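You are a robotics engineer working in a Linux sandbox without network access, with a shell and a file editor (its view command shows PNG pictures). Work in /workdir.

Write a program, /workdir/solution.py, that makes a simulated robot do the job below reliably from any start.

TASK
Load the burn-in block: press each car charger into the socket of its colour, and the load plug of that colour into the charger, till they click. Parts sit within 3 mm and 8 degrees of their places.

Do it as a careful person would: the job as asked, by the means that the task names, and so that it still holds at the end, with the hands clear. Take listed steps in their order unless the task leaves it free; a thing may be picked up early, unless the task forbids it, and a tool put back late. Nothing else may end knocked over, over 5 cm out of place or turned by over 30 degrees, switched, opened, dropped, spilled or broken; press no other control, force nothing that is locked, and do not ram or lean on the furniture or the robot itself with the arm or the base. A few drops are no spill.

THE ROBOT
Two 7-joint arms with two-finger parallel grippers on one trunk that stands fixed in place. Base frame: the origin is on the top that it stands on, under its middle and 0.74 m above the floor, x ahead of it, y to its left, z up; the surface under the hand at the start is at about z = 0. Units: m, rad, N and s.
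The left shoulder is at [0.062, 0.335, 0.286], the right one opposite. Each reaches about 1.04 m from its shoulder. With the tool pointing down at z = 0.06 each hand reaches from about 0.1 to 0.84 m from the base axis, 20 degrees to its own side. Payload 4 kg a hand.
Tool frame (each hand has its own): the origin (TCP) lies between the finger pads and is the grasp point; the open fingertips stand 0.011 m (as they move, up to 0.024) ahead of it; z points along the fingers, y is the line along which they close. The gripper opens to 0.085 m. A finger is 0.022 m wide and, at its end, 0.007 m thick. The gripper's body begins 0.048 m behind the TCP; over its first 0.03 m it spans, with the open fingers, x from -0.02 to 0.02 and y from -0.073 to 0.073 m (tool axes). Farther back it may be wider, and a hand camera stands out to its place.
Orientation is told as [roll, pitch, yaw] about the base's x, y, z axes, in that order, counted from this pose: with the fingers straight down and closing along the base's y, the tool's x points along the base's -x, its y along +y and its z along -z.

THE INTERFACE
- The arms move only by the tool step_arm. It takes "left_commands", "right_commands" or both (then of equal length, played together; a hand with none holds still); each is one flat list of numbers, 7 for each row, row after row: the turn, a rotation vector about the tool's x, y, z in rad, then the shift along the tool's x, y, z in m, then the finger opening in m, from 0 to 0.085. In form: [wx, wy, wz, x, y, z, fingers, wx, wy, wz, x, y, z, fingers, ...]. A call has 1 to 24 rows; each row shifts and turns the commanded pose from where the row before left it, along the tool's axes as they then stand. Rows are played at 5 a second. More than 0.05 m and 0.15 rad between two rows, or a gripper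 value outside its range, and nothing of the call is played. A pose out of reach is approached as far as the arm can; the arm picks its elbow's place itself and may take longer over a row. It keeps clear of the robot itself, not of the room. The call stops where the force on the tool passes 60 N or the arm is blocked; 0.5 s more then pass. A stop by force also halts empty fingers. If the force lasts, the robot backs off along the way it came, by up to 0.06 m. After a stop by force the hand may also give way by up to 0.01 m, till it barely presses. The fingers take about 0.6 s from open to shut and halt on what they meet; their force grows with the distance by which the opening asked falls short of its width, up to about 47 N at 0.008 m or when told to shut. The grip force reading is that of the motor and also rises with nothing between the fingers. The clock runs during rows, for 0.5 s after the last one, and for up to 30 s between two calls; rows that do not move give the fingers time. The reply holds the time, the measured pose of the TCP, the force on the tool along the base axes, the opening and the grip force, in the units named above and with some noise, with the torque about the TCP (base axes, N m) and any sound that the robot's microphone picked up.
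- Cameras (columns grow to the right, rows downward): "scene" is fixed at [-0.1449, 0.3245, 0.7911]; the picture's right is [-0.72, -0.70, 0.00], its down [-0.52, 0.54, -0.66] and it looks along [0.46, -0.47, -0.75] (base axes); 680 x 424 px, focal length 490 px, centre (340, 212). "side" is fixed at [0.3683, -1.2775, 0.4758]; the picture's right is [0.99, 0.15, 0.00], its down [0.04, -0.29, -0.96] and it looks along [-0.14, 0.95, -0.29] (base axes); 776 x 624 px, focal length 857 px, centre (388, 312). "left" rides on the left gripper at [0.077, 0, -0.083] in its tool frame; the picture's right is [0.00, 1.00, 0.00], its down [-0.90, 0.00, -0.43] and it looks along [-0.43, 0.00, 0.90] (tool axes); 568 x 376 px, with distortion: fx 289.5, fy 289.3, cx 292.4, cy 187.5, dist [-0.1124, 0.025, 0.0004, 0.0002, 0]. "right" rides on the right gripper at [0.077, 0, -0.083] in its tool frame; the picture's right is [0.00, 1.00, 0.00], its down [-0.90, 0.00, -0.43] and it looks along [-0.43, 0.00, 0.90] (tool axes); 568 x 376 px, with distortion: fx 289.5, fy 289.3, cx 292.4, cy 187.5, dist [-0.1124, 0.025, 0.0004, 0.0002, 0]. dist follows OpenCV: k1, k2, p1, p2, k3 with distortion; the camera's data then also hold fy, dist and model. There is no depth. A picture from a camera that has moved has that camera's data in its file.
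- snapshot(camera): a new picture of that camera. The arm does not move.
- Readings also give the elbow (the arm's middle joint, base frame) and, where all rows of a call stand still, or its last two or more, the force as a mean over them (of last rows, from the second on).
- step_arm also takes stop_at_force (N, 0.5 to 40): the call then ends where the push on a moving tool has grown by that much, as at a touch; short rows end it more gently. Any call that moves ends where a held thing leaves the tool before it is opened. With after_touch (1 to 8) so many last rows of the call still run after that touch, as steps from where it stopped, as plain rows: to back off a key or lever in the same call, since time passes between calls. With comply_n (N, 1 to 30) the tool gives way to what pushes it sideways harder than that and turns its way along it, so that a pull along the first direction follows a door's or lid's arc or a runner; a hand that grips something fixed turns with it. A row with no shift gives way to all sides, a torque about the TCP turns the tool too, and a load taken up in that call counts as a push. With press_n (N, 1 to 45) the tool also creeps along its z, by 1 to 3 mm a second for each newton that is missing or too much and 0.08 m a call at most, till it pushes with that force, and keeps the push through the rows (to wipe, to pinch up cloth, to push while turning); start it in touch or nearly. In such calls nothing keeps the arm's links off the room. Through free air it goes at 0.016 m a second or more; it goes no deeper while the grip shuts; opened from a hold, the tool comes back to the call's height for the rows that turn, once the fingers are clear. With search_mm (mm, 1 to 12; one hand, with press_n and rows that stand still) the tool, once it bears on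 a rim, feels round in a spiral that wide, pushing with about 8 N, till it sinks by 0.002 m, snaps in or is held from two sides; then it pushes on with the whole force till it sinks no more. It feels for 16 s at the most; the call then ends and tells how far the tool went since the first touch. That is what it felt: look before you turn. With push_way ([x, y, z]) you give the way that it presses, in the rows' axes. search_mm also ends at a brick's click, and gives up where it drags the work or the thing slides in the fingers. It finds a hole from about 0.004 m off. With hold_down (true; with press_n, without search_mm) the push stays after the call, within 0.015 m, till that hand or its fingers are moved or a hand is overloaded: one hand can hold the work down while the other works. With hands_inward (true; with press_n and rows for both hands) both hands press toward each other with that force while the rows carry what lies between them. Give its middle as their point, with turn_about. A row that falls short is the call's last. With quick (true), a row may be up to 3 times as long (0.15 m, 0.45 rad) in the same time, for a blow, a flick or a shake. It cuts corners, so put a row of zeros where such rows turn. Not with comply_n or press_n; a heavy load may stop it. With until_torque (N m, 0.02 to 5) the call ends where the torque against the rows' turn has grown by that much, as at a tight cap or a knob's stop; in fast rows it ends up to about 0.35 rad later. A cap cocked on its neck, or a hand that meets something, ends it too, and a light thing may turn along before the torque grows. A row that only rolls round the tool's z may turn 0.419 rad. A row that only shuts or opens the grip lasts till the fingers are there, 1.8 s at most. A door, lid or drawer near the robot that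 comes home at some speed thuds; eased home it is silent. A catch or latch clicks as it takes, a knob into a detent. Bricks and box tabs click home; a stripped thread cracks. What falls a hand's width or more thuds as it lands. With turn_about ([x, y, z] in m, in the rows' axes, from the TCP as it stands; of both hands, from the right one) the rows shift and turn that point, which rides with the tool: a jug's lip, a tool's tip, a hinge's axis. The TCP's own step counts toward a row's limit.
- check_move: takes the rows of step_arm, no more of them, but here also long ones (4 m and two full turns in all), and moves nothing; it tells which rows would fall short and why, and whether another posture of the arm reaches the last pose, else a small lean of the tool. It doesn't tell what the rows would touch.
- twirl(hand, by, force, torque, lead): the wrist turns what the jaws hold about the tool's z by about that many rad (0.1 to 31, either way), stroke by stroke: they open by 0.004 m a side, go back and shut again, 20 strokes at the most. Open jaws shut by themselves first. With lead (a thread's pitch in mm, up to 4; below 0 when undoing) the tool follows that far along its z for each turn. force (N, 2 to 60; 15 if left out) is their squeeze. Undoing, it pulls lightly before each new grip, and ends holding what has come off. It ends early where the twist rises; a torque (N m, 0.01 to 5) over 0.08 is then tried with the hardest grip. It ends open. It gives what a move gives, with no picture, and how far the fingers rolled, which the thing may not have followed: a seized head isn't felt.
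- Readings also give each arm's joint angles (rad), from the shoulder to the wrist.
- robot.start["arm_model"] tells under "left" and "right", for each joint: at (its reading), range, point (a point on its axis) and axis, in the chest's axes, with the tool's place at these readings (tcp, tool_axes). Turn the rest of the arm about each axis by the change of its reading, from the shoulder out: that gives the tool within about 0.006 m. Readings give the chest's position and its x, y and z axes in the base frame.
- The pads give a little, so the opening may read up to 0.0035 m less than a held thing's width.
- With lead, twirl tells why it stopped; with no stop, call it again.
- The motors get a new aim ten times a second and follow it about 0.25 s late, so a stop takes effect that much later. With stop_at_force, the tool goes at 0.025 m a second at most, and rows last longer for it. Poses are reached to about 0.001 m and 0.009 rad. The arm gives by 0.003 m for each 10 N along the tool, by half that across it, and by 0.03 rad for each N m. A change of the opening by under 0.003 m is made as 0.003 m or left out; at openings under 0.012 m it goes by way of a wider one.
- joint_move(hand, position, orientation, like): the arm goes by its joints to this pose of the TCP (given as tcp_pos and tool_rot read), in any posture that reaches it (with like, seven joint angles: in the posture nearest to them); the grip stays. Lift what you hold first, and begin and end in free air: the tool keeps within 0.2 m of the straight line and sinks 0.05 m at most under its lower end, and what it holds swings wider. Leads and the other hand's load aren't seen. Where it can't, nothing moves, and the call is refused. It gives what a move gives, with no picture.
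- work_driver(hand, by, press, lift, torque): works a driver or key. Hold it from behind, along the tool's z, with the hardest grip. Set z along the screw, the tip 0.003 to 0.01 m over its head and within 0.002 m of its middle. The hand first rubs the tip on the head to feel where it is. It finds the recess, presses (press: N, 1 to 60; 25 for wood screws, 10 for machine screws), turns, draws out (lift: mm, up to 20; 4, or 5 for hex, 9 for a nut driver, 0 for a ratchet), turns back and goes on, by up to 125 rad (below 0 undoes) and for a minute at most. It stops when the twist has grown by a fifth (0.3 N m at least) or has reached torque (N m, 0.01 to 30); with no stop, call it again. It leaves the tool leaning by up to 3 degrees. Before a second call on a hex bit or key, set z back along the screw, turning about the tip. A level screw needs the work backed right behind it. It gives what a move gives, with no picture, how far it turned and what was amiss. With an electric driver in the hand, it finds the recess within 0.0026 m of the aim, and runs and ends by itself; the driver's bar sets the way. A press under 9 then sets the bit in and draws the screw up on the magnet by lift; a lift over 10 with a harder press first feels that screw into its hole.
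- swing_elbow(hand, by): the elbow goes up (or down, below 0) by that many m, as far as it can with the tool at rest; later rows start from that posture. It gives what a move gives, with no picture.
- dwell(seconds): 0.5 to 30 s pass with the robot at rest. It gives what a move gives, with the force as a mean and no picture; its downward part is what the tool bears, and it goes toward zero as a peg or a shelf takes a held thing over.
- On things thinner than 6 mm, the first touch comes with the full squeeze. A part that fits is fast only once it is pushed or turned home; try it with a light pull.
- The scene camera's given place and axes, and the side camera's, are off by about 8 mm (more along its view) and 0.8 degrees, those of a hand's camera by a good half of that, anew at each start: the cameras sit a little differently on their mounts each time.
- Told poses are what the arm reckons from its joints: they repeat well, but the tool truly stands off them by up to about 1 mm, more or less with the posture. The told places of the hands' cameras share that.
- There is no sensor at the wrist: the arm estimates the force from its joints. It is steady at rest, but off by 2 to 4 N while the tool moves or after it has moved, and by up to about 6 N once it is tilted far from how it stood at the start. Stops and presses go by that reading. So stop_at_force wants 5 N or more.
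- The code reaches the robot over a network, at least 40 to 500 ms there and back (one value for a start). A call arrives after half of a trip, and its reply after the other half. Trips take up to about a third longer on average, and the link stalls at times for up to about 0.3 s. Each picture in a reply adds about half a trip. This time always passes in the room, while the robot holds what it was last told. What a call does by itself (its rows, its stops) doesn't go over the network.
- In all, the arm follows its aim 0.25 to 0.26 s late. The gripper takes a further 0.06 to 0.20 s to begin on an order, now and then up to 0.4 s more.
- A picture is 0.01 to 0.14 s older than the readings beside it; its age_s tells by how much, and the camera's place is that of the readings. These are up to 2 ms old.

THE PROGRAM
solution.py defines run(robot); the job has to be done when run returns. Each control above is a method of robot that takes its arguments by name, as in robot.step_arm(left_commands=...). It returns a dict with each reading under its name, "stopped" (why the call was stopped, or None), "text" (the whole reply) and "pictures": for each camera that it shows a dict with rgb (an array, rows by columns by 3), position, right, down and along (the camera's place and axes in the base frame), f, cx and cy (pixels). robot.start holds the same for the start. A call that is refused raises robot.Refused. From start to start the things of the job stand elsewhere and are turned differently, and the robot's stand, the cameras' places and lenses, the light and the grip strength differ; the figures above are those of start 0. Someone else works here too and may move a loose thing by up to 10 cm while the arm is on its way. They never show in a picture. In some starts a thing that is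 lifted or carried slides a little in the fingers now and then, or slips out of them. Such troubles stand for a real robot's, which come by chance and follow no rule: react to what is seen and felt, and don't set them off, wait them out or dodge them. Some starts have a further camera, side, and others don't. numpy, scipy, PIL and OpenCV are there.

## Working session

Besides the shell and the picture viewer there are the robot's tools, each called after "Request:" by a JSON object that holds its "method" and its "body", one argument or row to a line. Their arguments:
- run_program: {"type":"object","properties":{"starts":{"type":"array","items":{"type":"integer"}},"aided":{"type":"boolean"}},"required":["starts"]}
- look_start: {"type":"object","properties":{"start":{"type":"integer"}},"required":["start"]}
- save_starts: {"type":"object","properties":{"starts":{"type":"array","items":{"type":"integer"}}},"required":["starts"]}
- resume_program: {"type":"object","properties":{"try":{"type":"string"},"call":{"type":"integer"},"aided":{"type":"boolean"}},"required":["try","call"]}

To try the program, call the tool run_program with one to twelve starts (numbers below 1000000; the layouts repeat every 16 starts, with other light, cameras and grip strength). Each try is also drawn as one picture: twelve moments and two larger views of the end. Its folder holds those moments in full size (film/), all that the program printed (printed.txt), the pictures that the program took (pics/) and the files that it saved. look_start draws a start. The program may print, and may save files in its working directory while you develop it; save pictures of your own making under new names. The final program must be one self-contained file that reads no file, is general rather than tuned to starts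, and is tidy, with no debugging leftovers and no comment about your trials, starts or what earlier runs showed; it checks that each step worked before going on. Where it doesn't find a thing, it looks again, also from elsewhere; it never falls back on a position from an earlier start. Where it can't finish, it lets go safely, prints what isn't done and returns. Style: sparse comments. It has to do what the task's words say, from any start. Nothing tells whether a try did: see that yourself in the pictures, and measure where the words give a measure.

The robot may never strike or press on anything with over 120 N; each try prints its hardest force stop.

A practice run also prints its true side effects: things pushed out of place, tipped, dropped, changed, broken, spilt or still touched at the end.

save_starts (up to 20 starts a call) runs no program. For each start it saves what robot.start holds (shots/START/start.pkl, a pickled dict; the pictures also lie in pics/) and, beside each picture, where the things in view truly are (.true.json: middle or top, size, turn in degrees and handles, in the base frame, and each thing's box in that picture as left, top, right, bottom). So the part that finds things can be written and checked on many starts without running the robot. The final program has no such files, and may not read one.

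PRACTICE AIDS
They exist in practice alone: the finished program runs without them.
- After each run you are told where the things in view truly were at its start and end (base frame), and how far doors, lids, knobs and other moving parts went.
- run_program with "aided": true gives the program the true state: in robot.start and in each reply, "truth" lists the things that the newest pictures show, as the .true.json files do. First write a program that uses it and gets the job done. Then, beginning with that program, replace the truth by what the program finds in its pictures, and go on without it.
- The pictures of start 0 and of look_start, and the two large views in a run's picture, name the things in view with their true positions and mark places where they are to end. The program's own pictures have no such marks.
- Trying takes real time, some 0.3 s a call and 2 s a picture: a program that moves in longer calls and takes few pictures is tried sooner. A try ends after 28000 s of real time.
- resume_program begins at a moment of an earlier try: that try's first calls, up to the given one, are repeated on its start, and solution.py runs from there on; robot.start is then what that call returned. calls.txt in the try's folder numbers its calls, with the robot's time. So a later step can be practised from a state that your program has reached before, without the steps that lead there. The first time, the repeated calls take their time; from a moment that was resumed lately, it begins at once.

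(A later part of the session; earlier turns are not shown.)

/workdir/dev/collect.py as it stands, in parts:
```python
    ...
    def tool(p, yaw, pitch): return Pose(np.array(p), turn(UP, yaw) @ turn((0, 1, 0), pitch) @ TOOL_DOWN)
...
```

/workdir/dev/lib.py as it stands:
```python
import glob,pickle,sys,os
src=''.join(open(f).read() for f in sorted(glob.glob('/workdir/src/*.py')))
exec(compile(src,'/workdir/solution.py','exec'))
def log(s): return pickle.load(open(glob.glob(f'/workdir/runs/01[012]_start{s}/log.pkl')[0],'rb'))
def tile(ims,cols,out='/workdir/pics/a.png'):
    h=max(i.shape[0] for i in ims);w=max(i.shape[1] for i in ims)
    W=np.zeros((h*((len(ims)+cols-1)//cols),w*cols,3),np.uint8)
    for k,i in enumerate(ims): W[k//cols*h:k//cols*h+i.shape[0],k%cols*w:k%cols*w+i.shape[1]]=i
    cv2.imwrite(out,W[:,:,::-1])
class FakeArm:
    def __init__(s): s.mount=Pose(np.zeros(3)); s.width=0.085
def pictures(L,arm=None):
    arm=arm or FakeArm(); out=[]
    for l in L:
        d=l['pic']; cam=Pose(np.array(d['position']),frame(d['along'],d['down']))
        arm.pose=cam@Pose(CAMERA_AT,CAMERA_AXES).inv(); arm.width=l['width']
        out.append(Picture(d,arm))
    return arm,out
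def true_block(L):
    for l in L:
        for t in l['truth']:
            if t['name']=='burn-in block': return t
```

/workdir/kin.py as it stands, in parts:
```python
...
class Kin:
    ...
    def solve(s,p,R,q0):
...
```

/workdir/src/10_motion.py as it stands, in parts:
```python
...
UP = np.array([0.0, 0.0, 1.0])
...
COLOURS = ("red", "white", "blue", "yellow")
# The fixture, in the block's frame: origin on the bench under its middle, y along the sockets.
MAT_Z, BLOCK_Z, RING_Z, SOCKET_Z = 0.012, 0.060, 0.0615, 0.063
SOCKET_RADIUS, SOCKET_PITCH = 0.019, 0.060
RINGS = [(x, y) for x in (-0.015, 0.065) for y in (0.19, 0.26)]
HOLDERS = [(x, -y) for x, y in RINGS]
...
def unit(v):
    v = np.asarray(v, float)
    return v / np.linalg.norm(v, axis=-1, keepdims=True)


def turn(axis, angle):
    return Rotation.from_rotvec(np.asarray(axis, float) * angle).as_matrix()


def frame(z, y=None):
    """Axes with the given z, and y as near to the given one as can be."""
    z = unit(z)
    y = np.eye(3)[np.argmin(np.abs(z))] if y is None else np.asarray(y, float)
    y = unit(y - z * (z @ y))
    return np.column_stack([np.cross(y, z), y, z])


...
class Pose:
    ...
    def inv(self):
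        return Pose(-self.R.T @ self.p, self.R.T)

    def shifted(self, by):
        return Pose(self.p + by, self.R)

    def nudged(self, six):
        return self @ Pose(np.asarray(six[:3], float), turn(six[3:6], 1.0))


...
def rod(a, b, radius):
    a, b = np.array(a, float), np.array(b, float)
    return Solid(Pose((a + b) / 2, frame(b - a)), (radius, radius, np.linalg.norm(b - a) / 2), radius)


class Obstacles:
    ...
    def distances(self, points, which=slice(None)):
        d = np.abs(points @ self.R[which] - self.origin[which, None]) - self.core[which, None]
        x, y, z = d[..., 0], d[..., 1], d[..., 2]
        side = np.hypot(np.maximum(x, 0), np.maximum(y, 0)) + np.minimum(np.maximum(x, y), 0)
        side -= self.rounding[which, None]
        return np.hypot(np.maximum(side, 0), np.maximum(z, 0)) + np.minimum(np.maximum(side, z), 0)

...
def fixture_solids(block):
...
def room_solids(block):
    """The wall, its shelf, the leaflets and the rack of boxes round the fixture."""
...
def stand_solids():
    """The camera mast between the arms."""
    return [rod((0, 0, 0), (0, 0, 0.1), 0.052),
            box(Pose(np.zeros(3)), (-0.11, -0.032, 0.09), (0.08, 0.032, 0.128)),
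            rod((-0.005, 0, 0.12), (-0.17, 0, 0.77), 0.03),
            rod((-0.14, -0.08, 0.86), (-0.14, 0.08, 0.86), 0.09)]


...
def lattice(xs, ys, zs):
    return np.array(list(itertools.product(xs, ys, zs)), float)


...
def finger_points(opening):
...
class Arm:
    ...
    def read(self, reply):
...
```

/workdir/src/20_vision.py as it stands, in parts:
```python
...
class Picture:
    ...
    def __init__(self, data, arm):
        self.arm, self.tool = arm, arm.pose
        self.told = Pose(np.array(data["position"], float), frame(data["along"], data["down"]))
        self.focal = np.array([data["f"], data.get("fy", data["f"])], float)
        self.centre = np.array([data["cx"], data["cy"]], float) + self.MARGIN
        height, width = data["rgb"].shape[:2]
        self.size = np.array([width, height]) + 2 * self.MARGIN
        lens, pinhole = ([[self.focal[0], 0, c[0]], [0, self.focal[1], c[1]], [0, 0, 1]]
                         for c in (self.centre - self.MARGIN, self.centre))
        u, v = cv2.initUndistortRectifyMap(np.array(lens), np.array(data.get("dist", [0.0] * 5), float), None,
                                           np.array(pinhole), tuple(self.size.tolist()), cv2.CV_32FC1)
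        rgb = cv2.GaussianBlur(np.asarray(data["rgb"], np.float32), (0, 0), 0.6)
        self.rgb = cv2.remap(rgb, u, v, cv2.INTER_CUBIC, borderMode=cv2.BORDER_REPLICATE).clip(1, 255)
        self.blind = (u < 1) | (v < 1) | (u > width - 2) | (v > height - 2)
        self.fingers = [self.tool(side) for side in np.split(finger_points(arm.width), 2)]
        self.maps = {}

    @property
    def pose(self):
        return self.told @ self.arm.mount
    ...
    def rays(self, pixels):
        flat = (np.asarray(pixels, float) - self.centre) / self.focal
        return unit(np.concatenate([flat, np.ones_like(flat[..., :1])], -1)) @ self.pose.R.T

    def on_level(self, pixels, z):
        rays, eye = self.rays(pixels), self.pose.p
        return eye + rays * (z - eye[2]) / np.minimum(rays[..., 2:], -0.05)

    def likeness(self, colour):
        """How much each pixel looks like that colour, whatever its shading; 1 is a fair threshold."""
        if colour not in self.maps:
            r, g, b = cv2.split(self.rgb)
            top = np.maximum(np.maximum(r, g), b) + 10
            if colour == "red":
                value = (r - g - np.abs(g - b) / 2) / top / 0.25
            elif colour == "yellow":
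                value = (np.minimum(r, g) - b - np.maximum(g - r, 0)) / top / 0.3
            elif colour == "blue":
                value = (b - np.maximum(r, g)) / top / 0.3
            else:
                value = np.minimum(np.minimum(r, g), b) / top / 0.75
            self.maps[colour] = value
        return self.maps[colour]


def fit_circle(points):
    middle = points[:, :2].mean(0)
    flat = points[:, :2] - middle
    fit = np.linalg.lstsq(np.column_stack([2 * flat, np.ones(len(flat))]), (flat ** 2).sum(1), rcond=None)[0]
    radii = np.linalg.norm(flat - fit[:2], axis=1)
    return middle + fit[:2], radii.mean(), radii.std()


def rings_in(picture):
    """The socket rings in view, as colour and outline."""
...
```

View /workdir/pics/a.png

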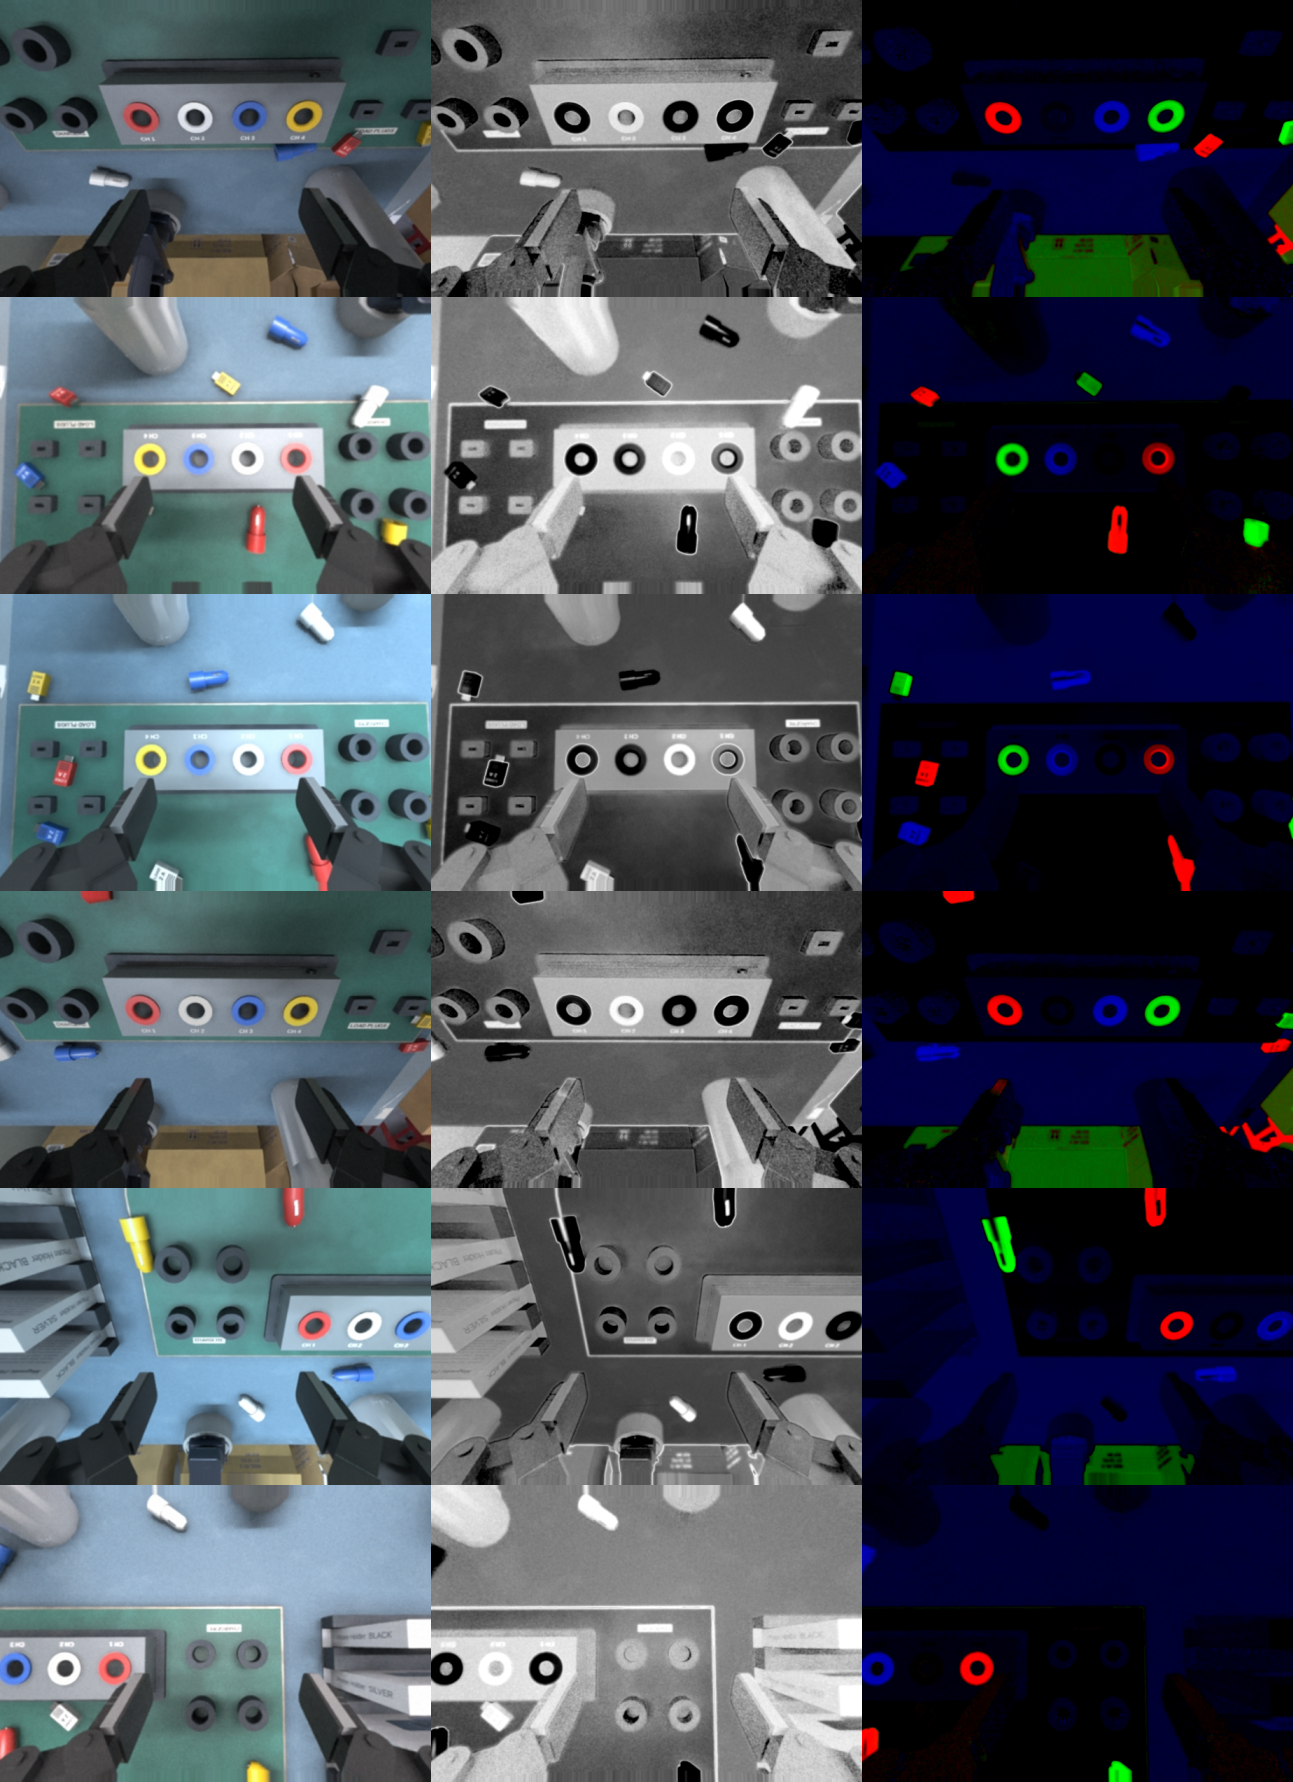

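```bash
cd /workdir && python3 - <<'E'
s=open('src/20_vision.py').read()
s=s.replace('''        self.fingers = [self.tool(side) for side in np.split(finger_points(arm.width), 2)]
        self.maps = {}
''','''        self.maps = {}
        for finger in np.split(finger_points(arm.width), 2):
            self.blind |= self.shadow(self.tool(finger), 6)
''')
s=s.replace('''    def likeness(self, colour):''','''    def shadow(self, points, grow=0):
        """The pixels that the hull of these points covers."""
        mask = np.zeros(self.size[::-1], np.uint8)
        hull = cv2.convexHull(np.int32(np.round(self.pixels(points).clip(-5000, 5000))))
        cv2.fillConvexPoly(mask, hull, 1)
        return cv2.polylines(mask, [hull], True, 1, 2 * grow + 1) > 0

    def sees(self, pixels):
        u, v = np.moveaxis(np.clip(np.round(pixels), 0, self.size - 1).astype(int), -1, 0)
        return ~self.blind[v, u]

    def likeness(self, colour):''')
s=s.replace('''                value = np.minimum(np.minimum(r, g), b) / top / 0.75
''','''                low = np.minimum(np.minimum(r, g), b)
                bright = np.minimum(top / np.median(top[~self.blind]), 1.0)
                value = (low / top * (0.5 + 0.5 * bright) - 0.4) / 0.35
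''')
s=s.replace('''def fit_circle(points):''','''def sample(image, pixels):
    return cv2.remap(image, np.float32(pixels), None, cv2.INTER_LINEAR, borderMode=cv2.BORDER_REPLICATE)


def fit_circle(points):''')
s+='''

# ---------------------------------------------------------------- the parts

def lathe(*profile):
    angles = np.linspace(0, 2 * np.pi, 24, endpoint=False)
    return np.array([(r * np.cos(a), r * np.sin(a), z) for z, r in profile for a in angles]) / 1000


@dataclass(eq=False)
class Shape:
    """A part's form about its middle: z points from its tip to its back, x along its width."""
    name: str
    pieces: list
    coloured: int
    half: tuple
    rounding: float
    rest_height: float
    rest_slope: float

    def lying(self, at, heading, level):
        """The pose at rest on a level top, with the back toward `heading`."""
        axis = np.array([np.cos(heading), np.sin(heading), np.tan(self.rest_slope)])
        return Pose(np.array([at[0], at[1], level + self.rest_height]), frame(axis, UP))


CHARGER = Shape("charger", [lathe((30, 13), (8, 13)), lathe((8, 10.3), (-20.5, 10.3), (-28, 5.5))], 2,
                (0.013, 0.013, 0.03), 0.013, 0.012, 0.087)
PLUG = Shape("plug", [lattice((-0.01, 0.01), (-0.006, 0.006), (-0.0125, 0.0215)),
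                      lattice((-0.006, 0.006), (-0.00225, 0.00225), (-0.0215, -0.0125))], 1,
             (0.01, 0.006, 0.0215), 0.0, 0.006, 0.0)


def outline(picture, shape, pose):
    """Points of the coloured body's silhouette, in its own frame, with their outward ways in the picture."""
    hulls = []
    for piece in shape.pieces:
        pixels = picture.pixels(pose(piece))
        order = cv2.convexHull(np.float32(pixels), returnPoints=False)[:, 0]
        sides = np.roll(pixels[order], -1, axis=0) - pixels[order]
        hulls.append((piece[order], pixels[order], sides, unit(sides[:, ::-1] * [1, -1] + 1e-9)))
    points, normals = [], []
    for i, (corners, pixels, sides, outward) in enumerate(hulls[:shape.coloured]):
        run = np.append(0, np.cumsum(np.linalg.norm(sides, axis=1)))
        steps = np.linspace(0, run[-1], 56, endpoint=False)
        side = np.searchsorted(run, steps, side="right") - 1
        share = ((steps - run[side]) / np.diff(run)[side])[:, None]
        spots = pixels[side] + share * sides[side]
        free = np.ones(len(steps), bool)
        for _, others, _, ways in hulls[:i] + hulls[i + 1:]:
            free &= (spots @ ways.T - (others * ways).sum(1)).max(1) > 0.3
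        points.append((corners[side] + share * (np.roll(corners, -1, axis=0) - corners)[side])[free])
        normals.append(outward[side][free])
    return np.vstack(points), np.vstack(normals)


def edges(picture, shape, colour, pose, reach, scenery):
    """For each visible silhouette point: the point, the plane of sight through the nearest edge, and its strength."""
    points, normals = outline(picture, shape, pose)
    world, eye = pose(points), picture.pose.p
    pixels = picture.pixels(world)
    seen = picture.sees(pixels) & picture.sees(pixels + 3 * normals) & scenery.in_sight(world, eye)
    share = seen.mean()
    if seen.sum() < 8:
        return points[:0], points[:0], np.empty(0), 0.0
    points, normals, pixels = points[seen], normals[seen], pixels[seen]
    width = max(2.0, reach * picture.focal[0] / np.linalg.norm(pose.p - eye))
    offsets = np.arange(-np.ceil(width) - 2.5, np.ceil(width) + 2.6, 0.5)
    profile = sample(picture.likeness(colour), pixels[:, None] + offsets[:, None] * normals[:, None]).clip(0.0, 2.0)
    fall = (profile[:, :-8] + profile[:, 2:-6] - profile[:, 6:-2] - profile[:, 8:]) / 2
    fall *= np.clip(profile[:, :-8] * 4 - 2.4, 0, 1)
    offsets = offsets[4:-4]
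    best = 1 + np.argmax((fall * np.exp(-0.5 * (offsets / width) ** 2))[:, 1:-1], axis=1)
    before, peak, after = (fall[np.arange(len(best)), best + k] for k in (-1, 0, 1))
    fine = np.clip((after - before) / np.maximum(2 * peak - before - after, 1e-6) / 4, -0.5, 0.5)
    found = pixels + (offsets[best] + fine)[:, None] * normals
    planes = unit(np.cross(picture.rays(found), picture.rays(found + normals[:, ::-1] * [1, -1])))
    return points, planes, np.clip(peak / (0.12 if colour == "white" else 0.25) - 0.5, 0, 1), share


def fit_pose(pictures, shape, colour, pose, freedom, scenery, reaches=(0.008, 0.005, 0.003, 0.002)):
    """Draws the silhouette onto the edges; `freedom` is how far shifts and turns may stray. Gives pose and merit."""
    strayed = np.zeros(6)
    for reach in reaches:
        found = [edges(picture, shape, colour, pose, reach, scenery) for picture in pictures]
        points, planes, strength = (np.concatenate([f[k] for f in found]) for k in range(3))
        if len(points) < 12:
            return pose, 0.0
        eyes = np.concatenate([np.tile(p.pose.p, (len(f[0]), 1)) for p, f in zip(pictures, found)])
        for _ in range(4):
            miss = ((pose(points) - eyes) * planes).sum(1)
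            weight = strength / (1 + (miss / (0.3 * reach)) ** 2) / 0.001 ** 2
            J = np.hstack([planes, np.cross(points @ pose.R.T, planes)])
            step = -np.linalg.solve(J.T @ (J * weight[:, None]) + np.diag(freedom ** -2),
                                    J.T @ (weight * miss) + strayed / freedom ** 2)
            strayed += step
            pose = Pose(pose.p + step[:3], turn(step[3:], 1.0) @ pose.R)
    miss = ((pose(points) - eyes) * planes).sum(1)
    agreement = np.mean(strength * np.exp(-0.5 * (miss / 0.001) ** 2))
    return pose, agreement * min(1.0, max(f[3] for f in found) / 0.8)


FLAT = np.array([0.02, 0.02, 0.0001, 0.002, 0.002, 1.0])
LOOSE = np.array([0.02, 0.02, 0.002, 0.06, 0.06, 1.0])
FREE = np.array([0.02, 0.02, 0.01, 0.4, 0.4, 1.0])


def blobs(picture, colour):
    """Patches of that colour that are about a part's size, as middle and end pixels."""
    value = cv2.GaussianBlur(picture.likeness(colour), (0, 0), 0.8)
    per_metre = picture.focal[0] / picture.pose.p[2]
    disc = cv2.getStructuringElement(cv2.MORPH_ELLIPSE, (int(0.005 * per_metre) * 2 + 1,) * 2)
    gap = cv2.getStructuringElement(cv2.MORPH_ELLIPSE, (int(0.002 * per_metre) * 2 + 1,) * 2)
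    for level in (1.0, 1.2, 1.4, 0.8) if colour == "white" else (1.0, 1.4, 0.8):
        mask = cv2.morphologyEx(np.uint8((value > level) & ~picture.blind), cv2.MORPH_CLOSE, gap)
        mask = cv2.morphologyEx(mask, cv2.MORPH_OPEN, disc)
        for patch in cv2.findContours(mask, cv2.RETR_EXTERNAL, cv2.CHAIN_APPROX_SIMPLE)[0]:
            flat = np.float32(picture.on_level(patch[:, 0], 0.02)[:, :2])
            moments = cv2.moments(flat)
            if 0.00025 < moments["m00"] < 0.003:
                middle = np.array([moments["m10"], moments["m01"], 0.02 * moments["m00"]]) / moments["m00"]
                yield middle, np.arctan2(2 * moments["mu11"], moments["mu20"] - moments["mu02"]) / 2


class Scenery:
    """What stands round the parts: what they can rest on, and what can hide them."""

    def __init__(self, block, others):
        self.block = block
        fixture = fixture_solids(block)
        self.tall = Obstacles(fixture[3:] + others)
        self.tops = Obstacles([fixture[0], fixture[1], fixture[3]])

    def in_sight(self, points, eye):
        steps = np.array([0.006, 0.014, 0.024, 0.036, 0.05, 0.07, 0.09, 0.11, 0.135])
        way = points[:, None] + steps[:, None] * unit(eye - points)[:, None]
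        near = self.tall.distances(way[len(way) // 2]).min(1) < 0.08
        if not near.any():
            return np.ones(len(points), bool)
        return self.tall.distances(way.reshape(-1, 3), near).min(0).reshape(len(points), -1).min(1) > -0.0005

    def level(self, at):
        """The height of the bench, mat or block at that spot, or None off the bench."""
        heights = self.block.p[2] + np.array([0.0, MAT_Z, BLOCK_Z])
        under = np.diag(self.tops.distances(np.column_stack([np.tile(at[:2], (3, 1)), heights - 0.002]))) < 0
        return heights[under].max() if under.any() else None


@dataclass(eq=False)
class Sighting:
    shape: Shape
    colour: str
    pose: Pose
    merit: float


def guesses(picture, middle, heading, scenery):
    ray = unit(middle - picture.pose.p)
    for shape, height in ((CHARGER, 0.012), (PLUG, 0.006), (CHARGER, 0.038)):
        for level in scenery.block.p[2] + np.array([BLOCK_Z, MAT_Z, 0.0]):
            at = middle + ray * (level + height - middle[2]) / ray[2]
            if scenery.level(at) == level:
                if height > 0.03:
                    yield shape, Pose(at - 0.008 * UP)
                else:
                    for way in (heading, heading + np.pi):
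                        pose = shape.lying(at, way, level)
                        yield shape, pose.shifted(-0.004 * pose.R[:, 2])
                break


def sightings(picture, colour, scenery, near=None):
    """The parts of that colour which the picture seems to show."""
    found, tried = [], []
    for middle, heading in blobs(picture, colour):
        if near is not None and np.linalg.norm(middle[:2] - near[:2]) > 0.06:
            continue
        if any(np.linalg.norm(middle - t) < 0.004 for t in tried):
            continue
        tried.append(middle)
        for shape, pose in guesses(picture, middle, heading, scenery):
            if scenery.tall.gap(pose.p[None]) < -0.002 and pose.R[2, 2] < 0.9:
                continue
            pose, merit = fit_pose([picture], shape, colour, pose, LOOSE, scenery)
            found.append(Sighting(shape, colour, pose, merit))
    found.sort(key=lambda s: -s.merit)
    return [s for i, s in enumerate(found)
            if s.merit > 0.3 and all(np.linalg.norm(s.pose.p - t.pose.p) > 0.02 for t in found[:i])]
'''
open('src/20_vision.py','w').write(s)
E
cat >> dev/lib.py <<'E'
OFF=dict(red=.09,white=.03,blue=-.03,yellow=-.09)
def cal(arm,P):
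    obs=[(p,c,o) for p in P[:12] for c,o in rings_in(p).items() if c!='white']
    c0=np.mean([fit_circle(p.on_level(o,RING_Z))[0]-[0,OFF[c]] for p,c,o in obs],0)
    def res(x):
        arm.mount=Pose(np.zeros(3)).nudged(x[:6])
        r=[]
        for p,c,o in obs:
            m=fit_circle(p.on_level(o,RING_Z+x[9]))[0]
            r+=list((m-x[6:8]-OFF[c]*np.array([-np.sin(x[8]),np.cos(x[8])]))/0.0005)
        return np.r_[r,x[:3]/0.004,x[3:6]/0.008,x[9]/0.0015]
    f=least_squares(res,np.r_[np.zeros(6),c0,0,0],loss='soft_l1',x_scale=0.001); res(f.x)
    return Pose(np.r_[f.x[6:8],f.x[9]],turn(UP,f.x[8]))
def setup(s):
    L=log(s); arm,P=pictures(L); block=cal(arm,P)
    peds=[rod((0.062,y,0),(0.062,y,0.33),0.05) for y in (-.335,.335)]
    return L,P,Scenery(block,room_solids(block)+stand_solids()+peds)
def draw(p,items,scale=1):
    im=np.ascontiguousarray(np.uint8(cv2.resize(p.rgb,None,fx=scale,fy=scale,interpolation=cv2.INTER_CUBIC).clip(0,255)))
    for shape,pose,text in items:
        for pc in shape.pieces:
            h=cv2.convexHull(np.int32(((p.pixels(pose(pc))+.5)*scale-.5)*16))
            cv2.polylines(im,[h],True,(255,0,255),1,cv2.LINE_AA,4)
        if text: cv2.putText(im,text,tuple(np.int32(p.pixels(pose.p)*scale+[10,-20]).tolist()),0,0.45,(255,255,0))
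    return im
E
sed -i 's/0.012, 0.060, 0.0615, 0.063/0.012, 0.060, 0.0622, 0.063/' src/10_motion.py
cat > dev/v5.py <<'E'
exec(open('/workdir/dev/lib.py').read())
import time
for s in map(int,sys.argv[1:]):
    L,P,sc=setup(s)
    parts=[l['tag'] for l in L[12::2]]
    rows={i:[] for i in range(len(parts))}; false=[]
    t0=time.time(); ims=[]
    for k,p in enumerate(P[:12]):
        S=[x for c in COLOURS for x in sightings(p,c,sc)]
        ims.append(draw(p,[(x.shape,x.pose,f'{x.colour[0]}{x.merit:.2f}') for x in S]))
        for x in S:
            d=[np.linalg.norm(x.pose.p[:2]-t['centre'][:2]) for t in parts]; i=int(np.argmin(d))
            if d[i]<0.02: rows[i].append(f"{k}{x.colour[0]}{'' if x.shape.name in parts[i]['name'] else '!'}:{x.merit:.2f}")
            else: false.append((x.merit,f"{k}{x.colour[0]}{x.shape.name[0]}:{x.merit:.2f}@{np.round(sc.block.inv()(x.pose.p)*1000).astype(int)}"))
    print('start',s,'%.1fs'%(time.time()-t0))
    for i in rows: print('  ',parts[i]['name'][-4:],parts[i]['tilt'],' '.join(rows[i]))
    print('   FALSE',len(false),[f[1] for f in sorted(false)[::-1][:5]])
tile(ims,3)
E
python3 dev/v5.py 0 3 14
```

```text
start 0 3.6s
   plug 109 0b:0.83 1b:0.76 5b:0.83
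   plug 90 0y:0.87 4y:0.64 5y:0.88 7y:0.94 7y!:0.51 8y:0.89
   plug 90 0r:0.82 1r:0.77 2r:0.74 4r:0.89 5r:0.87 7r:0.89 7r!:0.54 8r:0.87
   plug 90 0w:0.58 0w!:0.34 1w:0.96 1w!:0.47 2w:0.80 5w:0.90 5w!:0.42 6w:0.95 6w!:0.38 7w:0.90 7w!:0.49 10w:0.62 10w!:0.42 11w:0.66
   rger 85 1b:0.40 3b:0.73 4b:0.69 5b!:0.49 7b:0.96 8b:0.97 9b!:0.35 10b:0.95
   rger 85 0r:0.92 0r:0.68 1r:0.96 2r:0.96 5r:0.92 6r:0.98 8r:0.97 10r:0.98 11r!:0.41
   rger 85 2w:0.79 3w:0.93 4w!:0.77 5w!:0.74 8w:0.90 9w:0.92 9w:0.40
   rger 85 1y:0.89 2y:0.87 3y:0.95 9y:0.89
   FALSE 101 ['10bc:0.97@[ 12 -35  89]', '11wc:0.95@[12 34 89]', '10yc:0.93@[ 12 -81  89]', '11rc:0.91@[12 81 88]', '8rc:0.80@[ 0 72 90]']
start 3 3.8s
   plug 90 0b:0.87 0b!:0.57 1b:0.53 5b:0.94 5b!:0.53 7b:0.96 7b!:0.50 8b:0.94
   plug 105 0r:0.52 4r:0.53 5r:0.47 7r:0.78 7r!:0.49
   plug 90 0w:0.72 1w:0.88 1w!:0.69 4w:0.82 4w!:0.45 5w:0.66 5w!:0.35 6w:0.93 6w!:0.48 7w:0.92 7w!:0.67 10w:0.96 10w!:0.53 11w:0.74 11w!:0.43
   plug 90 1y:0.59 3y:0.83 4y:0.64 6y:0.67 7y:0.60 8y:0.88 9y:0.87 10y:0.73 11y:0.73
   rger 85 0r:0.93 1r:0.93 1r:0.39 2r:0.93 3r:0.97 4r!:0.75 5r:0.68 6r:0.94 8r:0.95 10r:0.96 11r:0.98
   rger 85 1b!:0.55 1b!:0.36 3b:0.79 4b:0.87 7b:0.74 8b:0.89 9b:0.86 11b:0.51
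   rger 85 0w!:0.55 2w:0.82 3w:0.78 3w:0.54 4w:0.79 4w:0.71 8w:0.79 8w:0.49 9w:0.79
   rger 85 0y!:0.46 1y:0.72 2y:0.84 3y:0.74 3y:0.62 6y:0.49 9y:0.93
   FALSE 96 ['10bc:0.97@[ 11 -34  91]', '10yc:0.92@[ 11 -80  90]', '11rc:0.91@[11 80 90]', '0wp:0.87@[215 143  17]', '2wp:0.73@[215 189  17]']
start 14 3.3s
   plug 90 0y:0.59 1y:0.47 1y:0.41 4y:0.69 5y:0.66 7y:0.75 7y!:0.47 8y:0.82
   plug 90 0b:0.95 0b!:0.56 1b:0.40 1b:0.39 1b!:0.35 5b:0.96 5b!:0.43 7b:0.94 7b!:0.36
   plug 90 0r:0.81 0r!:0.74 1r:0.81 4r:0.89 5r:0.84 6r:0.65 7r:0.97 7r!:0.45 8r:0.81
   plug 90 0w:0.95 0w!:0.51 1w:0.92 1w!:0.45 5w:0.81 6w:0.95 6w!:0.47 8w:0.63 10w:0.63
   rger 85 0b!:0.61 1b:0.84 3b:0.89 4b:0.86 6b:0.86 7b:0.96 8b:0.91 9b:0.92 9b:0.59 10b:0.94 11b:0.84
   rger 85 0r:0.88 1r:0.94 2r:0.89 3r!:0.57 6r:0.96 9r:0.67 9r:0.47 10r:0.65 11r:0.94 11r:0.50
   rger 85 1w:0.87 2w:0.79 2w:0.69 3w:0.81 8w:0.94 9w:0.89 9w:0.69
   rger 85 1y:0.67 2y:0.85 2y:0.45 3y:0.91 9y:0.92 9y:0.56
   FALSE 81 ['11wc:0.97@[11 35 90]', '10bc:0.96@[ 12 -34  91]', '11rc:0.92@[10 81 89]', '0wp:0.91@[214 142  18]', '10yc:0.90@[ 12 -81  90]']
```

```bash
cd /workdir && python3 - <<'E'
s=open('src/20_vision.py').read()
a=s.index('def guesses('); b=s.index('def sightings(')
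s=s[:a]+'''def guesses(picture, middle, heading, scenery):
    """The ways in which a part could rest so as to show at this patch."""
    ray = unit(middle - picture.pose.p)

    def at(z):
        return middle + ray * (z - middle[2]) / ray[2]

    block = scenery.block
    for level in block.p[2] + np.array([BLOCK_Z, MAT_Z, 0.0]):
        if scenery.level(at(level + 0.008)) == level:
            for shape, way in itertools.product((CHARGER, PLUG), (heading, heading + np.pi)):
                pose = shape.lying(at(level + shape.rest_height), way, level)
                yield shape, pose.shifted(-0.004 * pose.R[:, 2])
            break
    for shape, places, z in ((CHARGER, RINGS, 0.042), (PLUG, HOLDERS, 0.0385)):
        for x, y in places:
            if np.linalg.norm(block((x, y, z + 0.01)) - at(z + 0.01)) < 0.015:
                yield shape, block @ Pose(np.array([x, y, z]), turn(UP, np.pi / 2))


'''+s[b:]
s=s.replace('''            if scenery.tall.gap(pose.p[None]) < -0.002 and pose.R[2, 2] < 0.9:
                continue
''','')
s+='''

def examine(pictures, guess, scenery):
    """The full pose that explains several pictures best, starting from a guess."""
    shape, found = guess.shape, []
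    for flip, pitch in itertools.product((0, np.pi), (0.0, 0.45, -0.45)):
        start = guess.pose @ Pose(np.array([0, 0, 0.008 * (flip > 0)]), turn((0, 1, 0), flip) @ turn((1, 0, 0), pitch))
        found.append(Sighting(shape, guess.colour, *fit_pose(pictures, shape, guess.colour, start, FREE, scenery)))
    return max(found, key=lambda s: s.merit)


def face(picture, pose):
    side = np.sign((picture.pose.p - pose.p) @ pose.R[:, 1])
    grid = lattice(np.linspace(-0.01, 0.01, 81), [0.006 * side], np.linspace(-0.0125, 0.0215, 137))
    return sample(picture.rgb, picture.pixels(pose(grid)).reshape(81, 137, 2))
'''
open('src/20_vision.py','w').write(s)
E
cat > dev/v6.py <<'E'
exec(open('/workdir/dev/lib.py').read())
import time
ims=[];faces=[];E=[]
for s in range(16):
    L,P,sc=setup(s)
    off=sc.block.p-np.r_[true_block(L)['centre'][:2],0]
    for i in range(12,28,2):
        t=L[i]['tag']; c=np.array(t['centre'])
        for u in L[i+1]['truth']:
            if u['name']==t['name'] and np.linalg.norm(np.array(u['centre'])-c)<0.02: t=u; c=np.array(u['centre'])
        S=[x for p in P[i:i+2] for col in COLOURS for x in sightings(p,col,sc,c) if np.linalg.norm(x.pose.p[:2]-c[:2])<0.02]
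        if not S: print(s,i,'none'); continue
        g=max(S,key=lambda x:x.merit)
        e=examine(P[i:i+2],g,sc)
        tilt=np.degrees(np.arccos(e.pose.R[2,2])); pose=e.pose
        err=(pose.p-c-off)*1000
        if e.shape is PLUG:
            alt=pose@Pose(np.array([0,0,.009]),turn((0,1,0),np.pi)); e2=(alt.p-c-off)*1000
            if np.linalg.norm(e2)<np.linalg.norm(err): pose,err,tilt=alt,e2,180-tilt
            faces.append(np.uint8(face(P[i],pose)))
        E.append((e.shape is PLUG,e.colour=='white',*err,tilt-t['tilt'],e.merit,err@pose.R[:,2]))
        bad=e.shape.name not in t['name'] or np.linalg.norm(err)>2.2 or abs(tilt-t['tilt'])>4.5 or e.merit<0.75
        if bad:
            print(s,i,e.colour,e.shape.name,t['name'],'%.2f %.2f'%(g.merit,e.merit),np.round(err,1),'tilt %.0f/%d'%(tilt,t['tilt']))
            for p in P[i:i+2]:
                im=draw(p,[(e.shape,pose,'')],2); u,v=p.pixels(c)*2
                im=cv2.getRectSubPix(im,(220,220),(float(u),float(v))); cv2.putText(im,f'{s}.{i}',(2,12),0,0.45,(255,255,0)); ims.append(im)
E=np.array(E)
for k in (0,1):
  for w in (0,1):
    m=(E[:,0]==k)&(E[:,1]==w); print(k,w,np.round(np.median(E[m,2:],0),2),np.round(E[m,2:].std(0),2))
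tile(ims[:48],8); tile(faces[:40]+[np.uint8(np.mean(faces,0))],7,'pics/b.png')
E
time python3 dev/v6.py
```

```text
1 14 blue plug load plug 0.92 0.93 [ 0.2 -0.8  1.6] tilt 81/90
2 16 yellow plug load plug 0.98 0.94 [ 0.9 -0.4  0.6] tilt 95/90
3 12 blue plug load plug 0.42 0.62 [ 3.3  0.5 11.2] tilt 40/90
3 16 white plug load plug 0.88 0.81 [-0.3 -0.4  2.2] tilt 91/90
3 22 blue plug car charger 0.70 0.71 [3.1 4.7 4.5] tilt 99/85
3 24 white charger car charger 0.87 0.87 [ 0.1 -0.5  2.7] tilt 87/85
4 14 red plug load plug 0.95 0.86 [-0.2 -0.   0.3] tilt 83/90
4 16 white plug load plug 0.98 0.82 [-0.4  0.5  3.8] tilt 93/90
4 18 yellow plug load plug 0.91 0.94 [-0.1  0.3  2.3] tilt 100/90
4 24 yellow charger car charger 0.98 0.96 [-0.1 -0.5  2.2] tilt 84/85
6 12 blue plug load plug 0.96 0.90 [0.5 0.3 5.5] tilt 107/90
6 16 yellow plug load plug 0.91 0.85 [-0.7 -0.3 -1.6] tilt 119/110
6 18 white plug load plug 0.97 0.93 [0.3 0.2 3.7] tilt 96/90
6 22 blue charger car charger 0.71 0.86 [0.2 0.7 2.4] tilt 6/5
6 24 white charger car charger 0.92 0.92 [0.4 0.8 3.1] tilt 87/85
7 24 white charger car charger 0.98 0.88 [-0.5 -0.3  2.5] tilt 85/85
8 14 blue plug load plug 0.98 0.95 [0.2 0.8 3.9] tilt 101/90
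8 18 white plug load plug 0.98 0.78 [-0.6  0.7  2.5] tilt 90/90
8 26 white charger car charger 0.97 0.88 [-0.   0.4  2.2] tilt 85/85
9 14 blue plug load plug 0.94 0.94 [-0.8 -0.3  3.1] tilt 98/90
9 24 white charger car charger 0.97 0.94 [-0.  -0.4  2.2] tilt 88/85
10 24 white charger car charger 0.82 0.76 [-2.1  1.2  9.3] tilt 66/85
11 18 white plug load plug 0.98 0.88 [-1.  -0.1 -0.8] tilt 92/97
12 16 blue plug load plug 0.95 0.95 [0.7 0.2 0.6] tilt 95/90
13 12 blue plug load plug 0.98 0.93 [0.1 0.3 3. ] tilt 101/90
13 14 yellow plug load plug 0.93 0.86 [-0.5  0.3  0.2] tilt 78/90
13 18 white plug load plug 0.99 0.88 [-0.5  0.6  1.5] tilt 67/90
14 14 white plug load plug 0.81 0.39 [-0.8  1.3 -1.3] tilt 71/90
14 16 red plug load plug 0.91 0.81 [-0.2  0.4  2.3] tilt 99/90
15 12 red plug load plug 0.98 0.90 [0.9 0.7 0.6] tilt 84/90
0 0 [ 0.09 -0.14  1.08  0.94  0.96 -0.07] [0.4  0.41 0.57 0.96 0.03 0.58]
0 1 [-0.13  0.08  1.88  0.52  0.93  0.01] [0.59 0.47 1.99 4.8  0.05 0.58]
1 0 [ 0.14  0.03  0.37 -0.14  0.91  0.04] [0.76 0.83 2.06 9.21 0.06 1.71]
1 1 [-0.28  0.26  1.13 -0.2   0.88 -0.02] [0.67 0.48 1.43 7.09 0.13 0.55]
real	0m36.200s
user	0m36.643s
sys	0m1.923s
```

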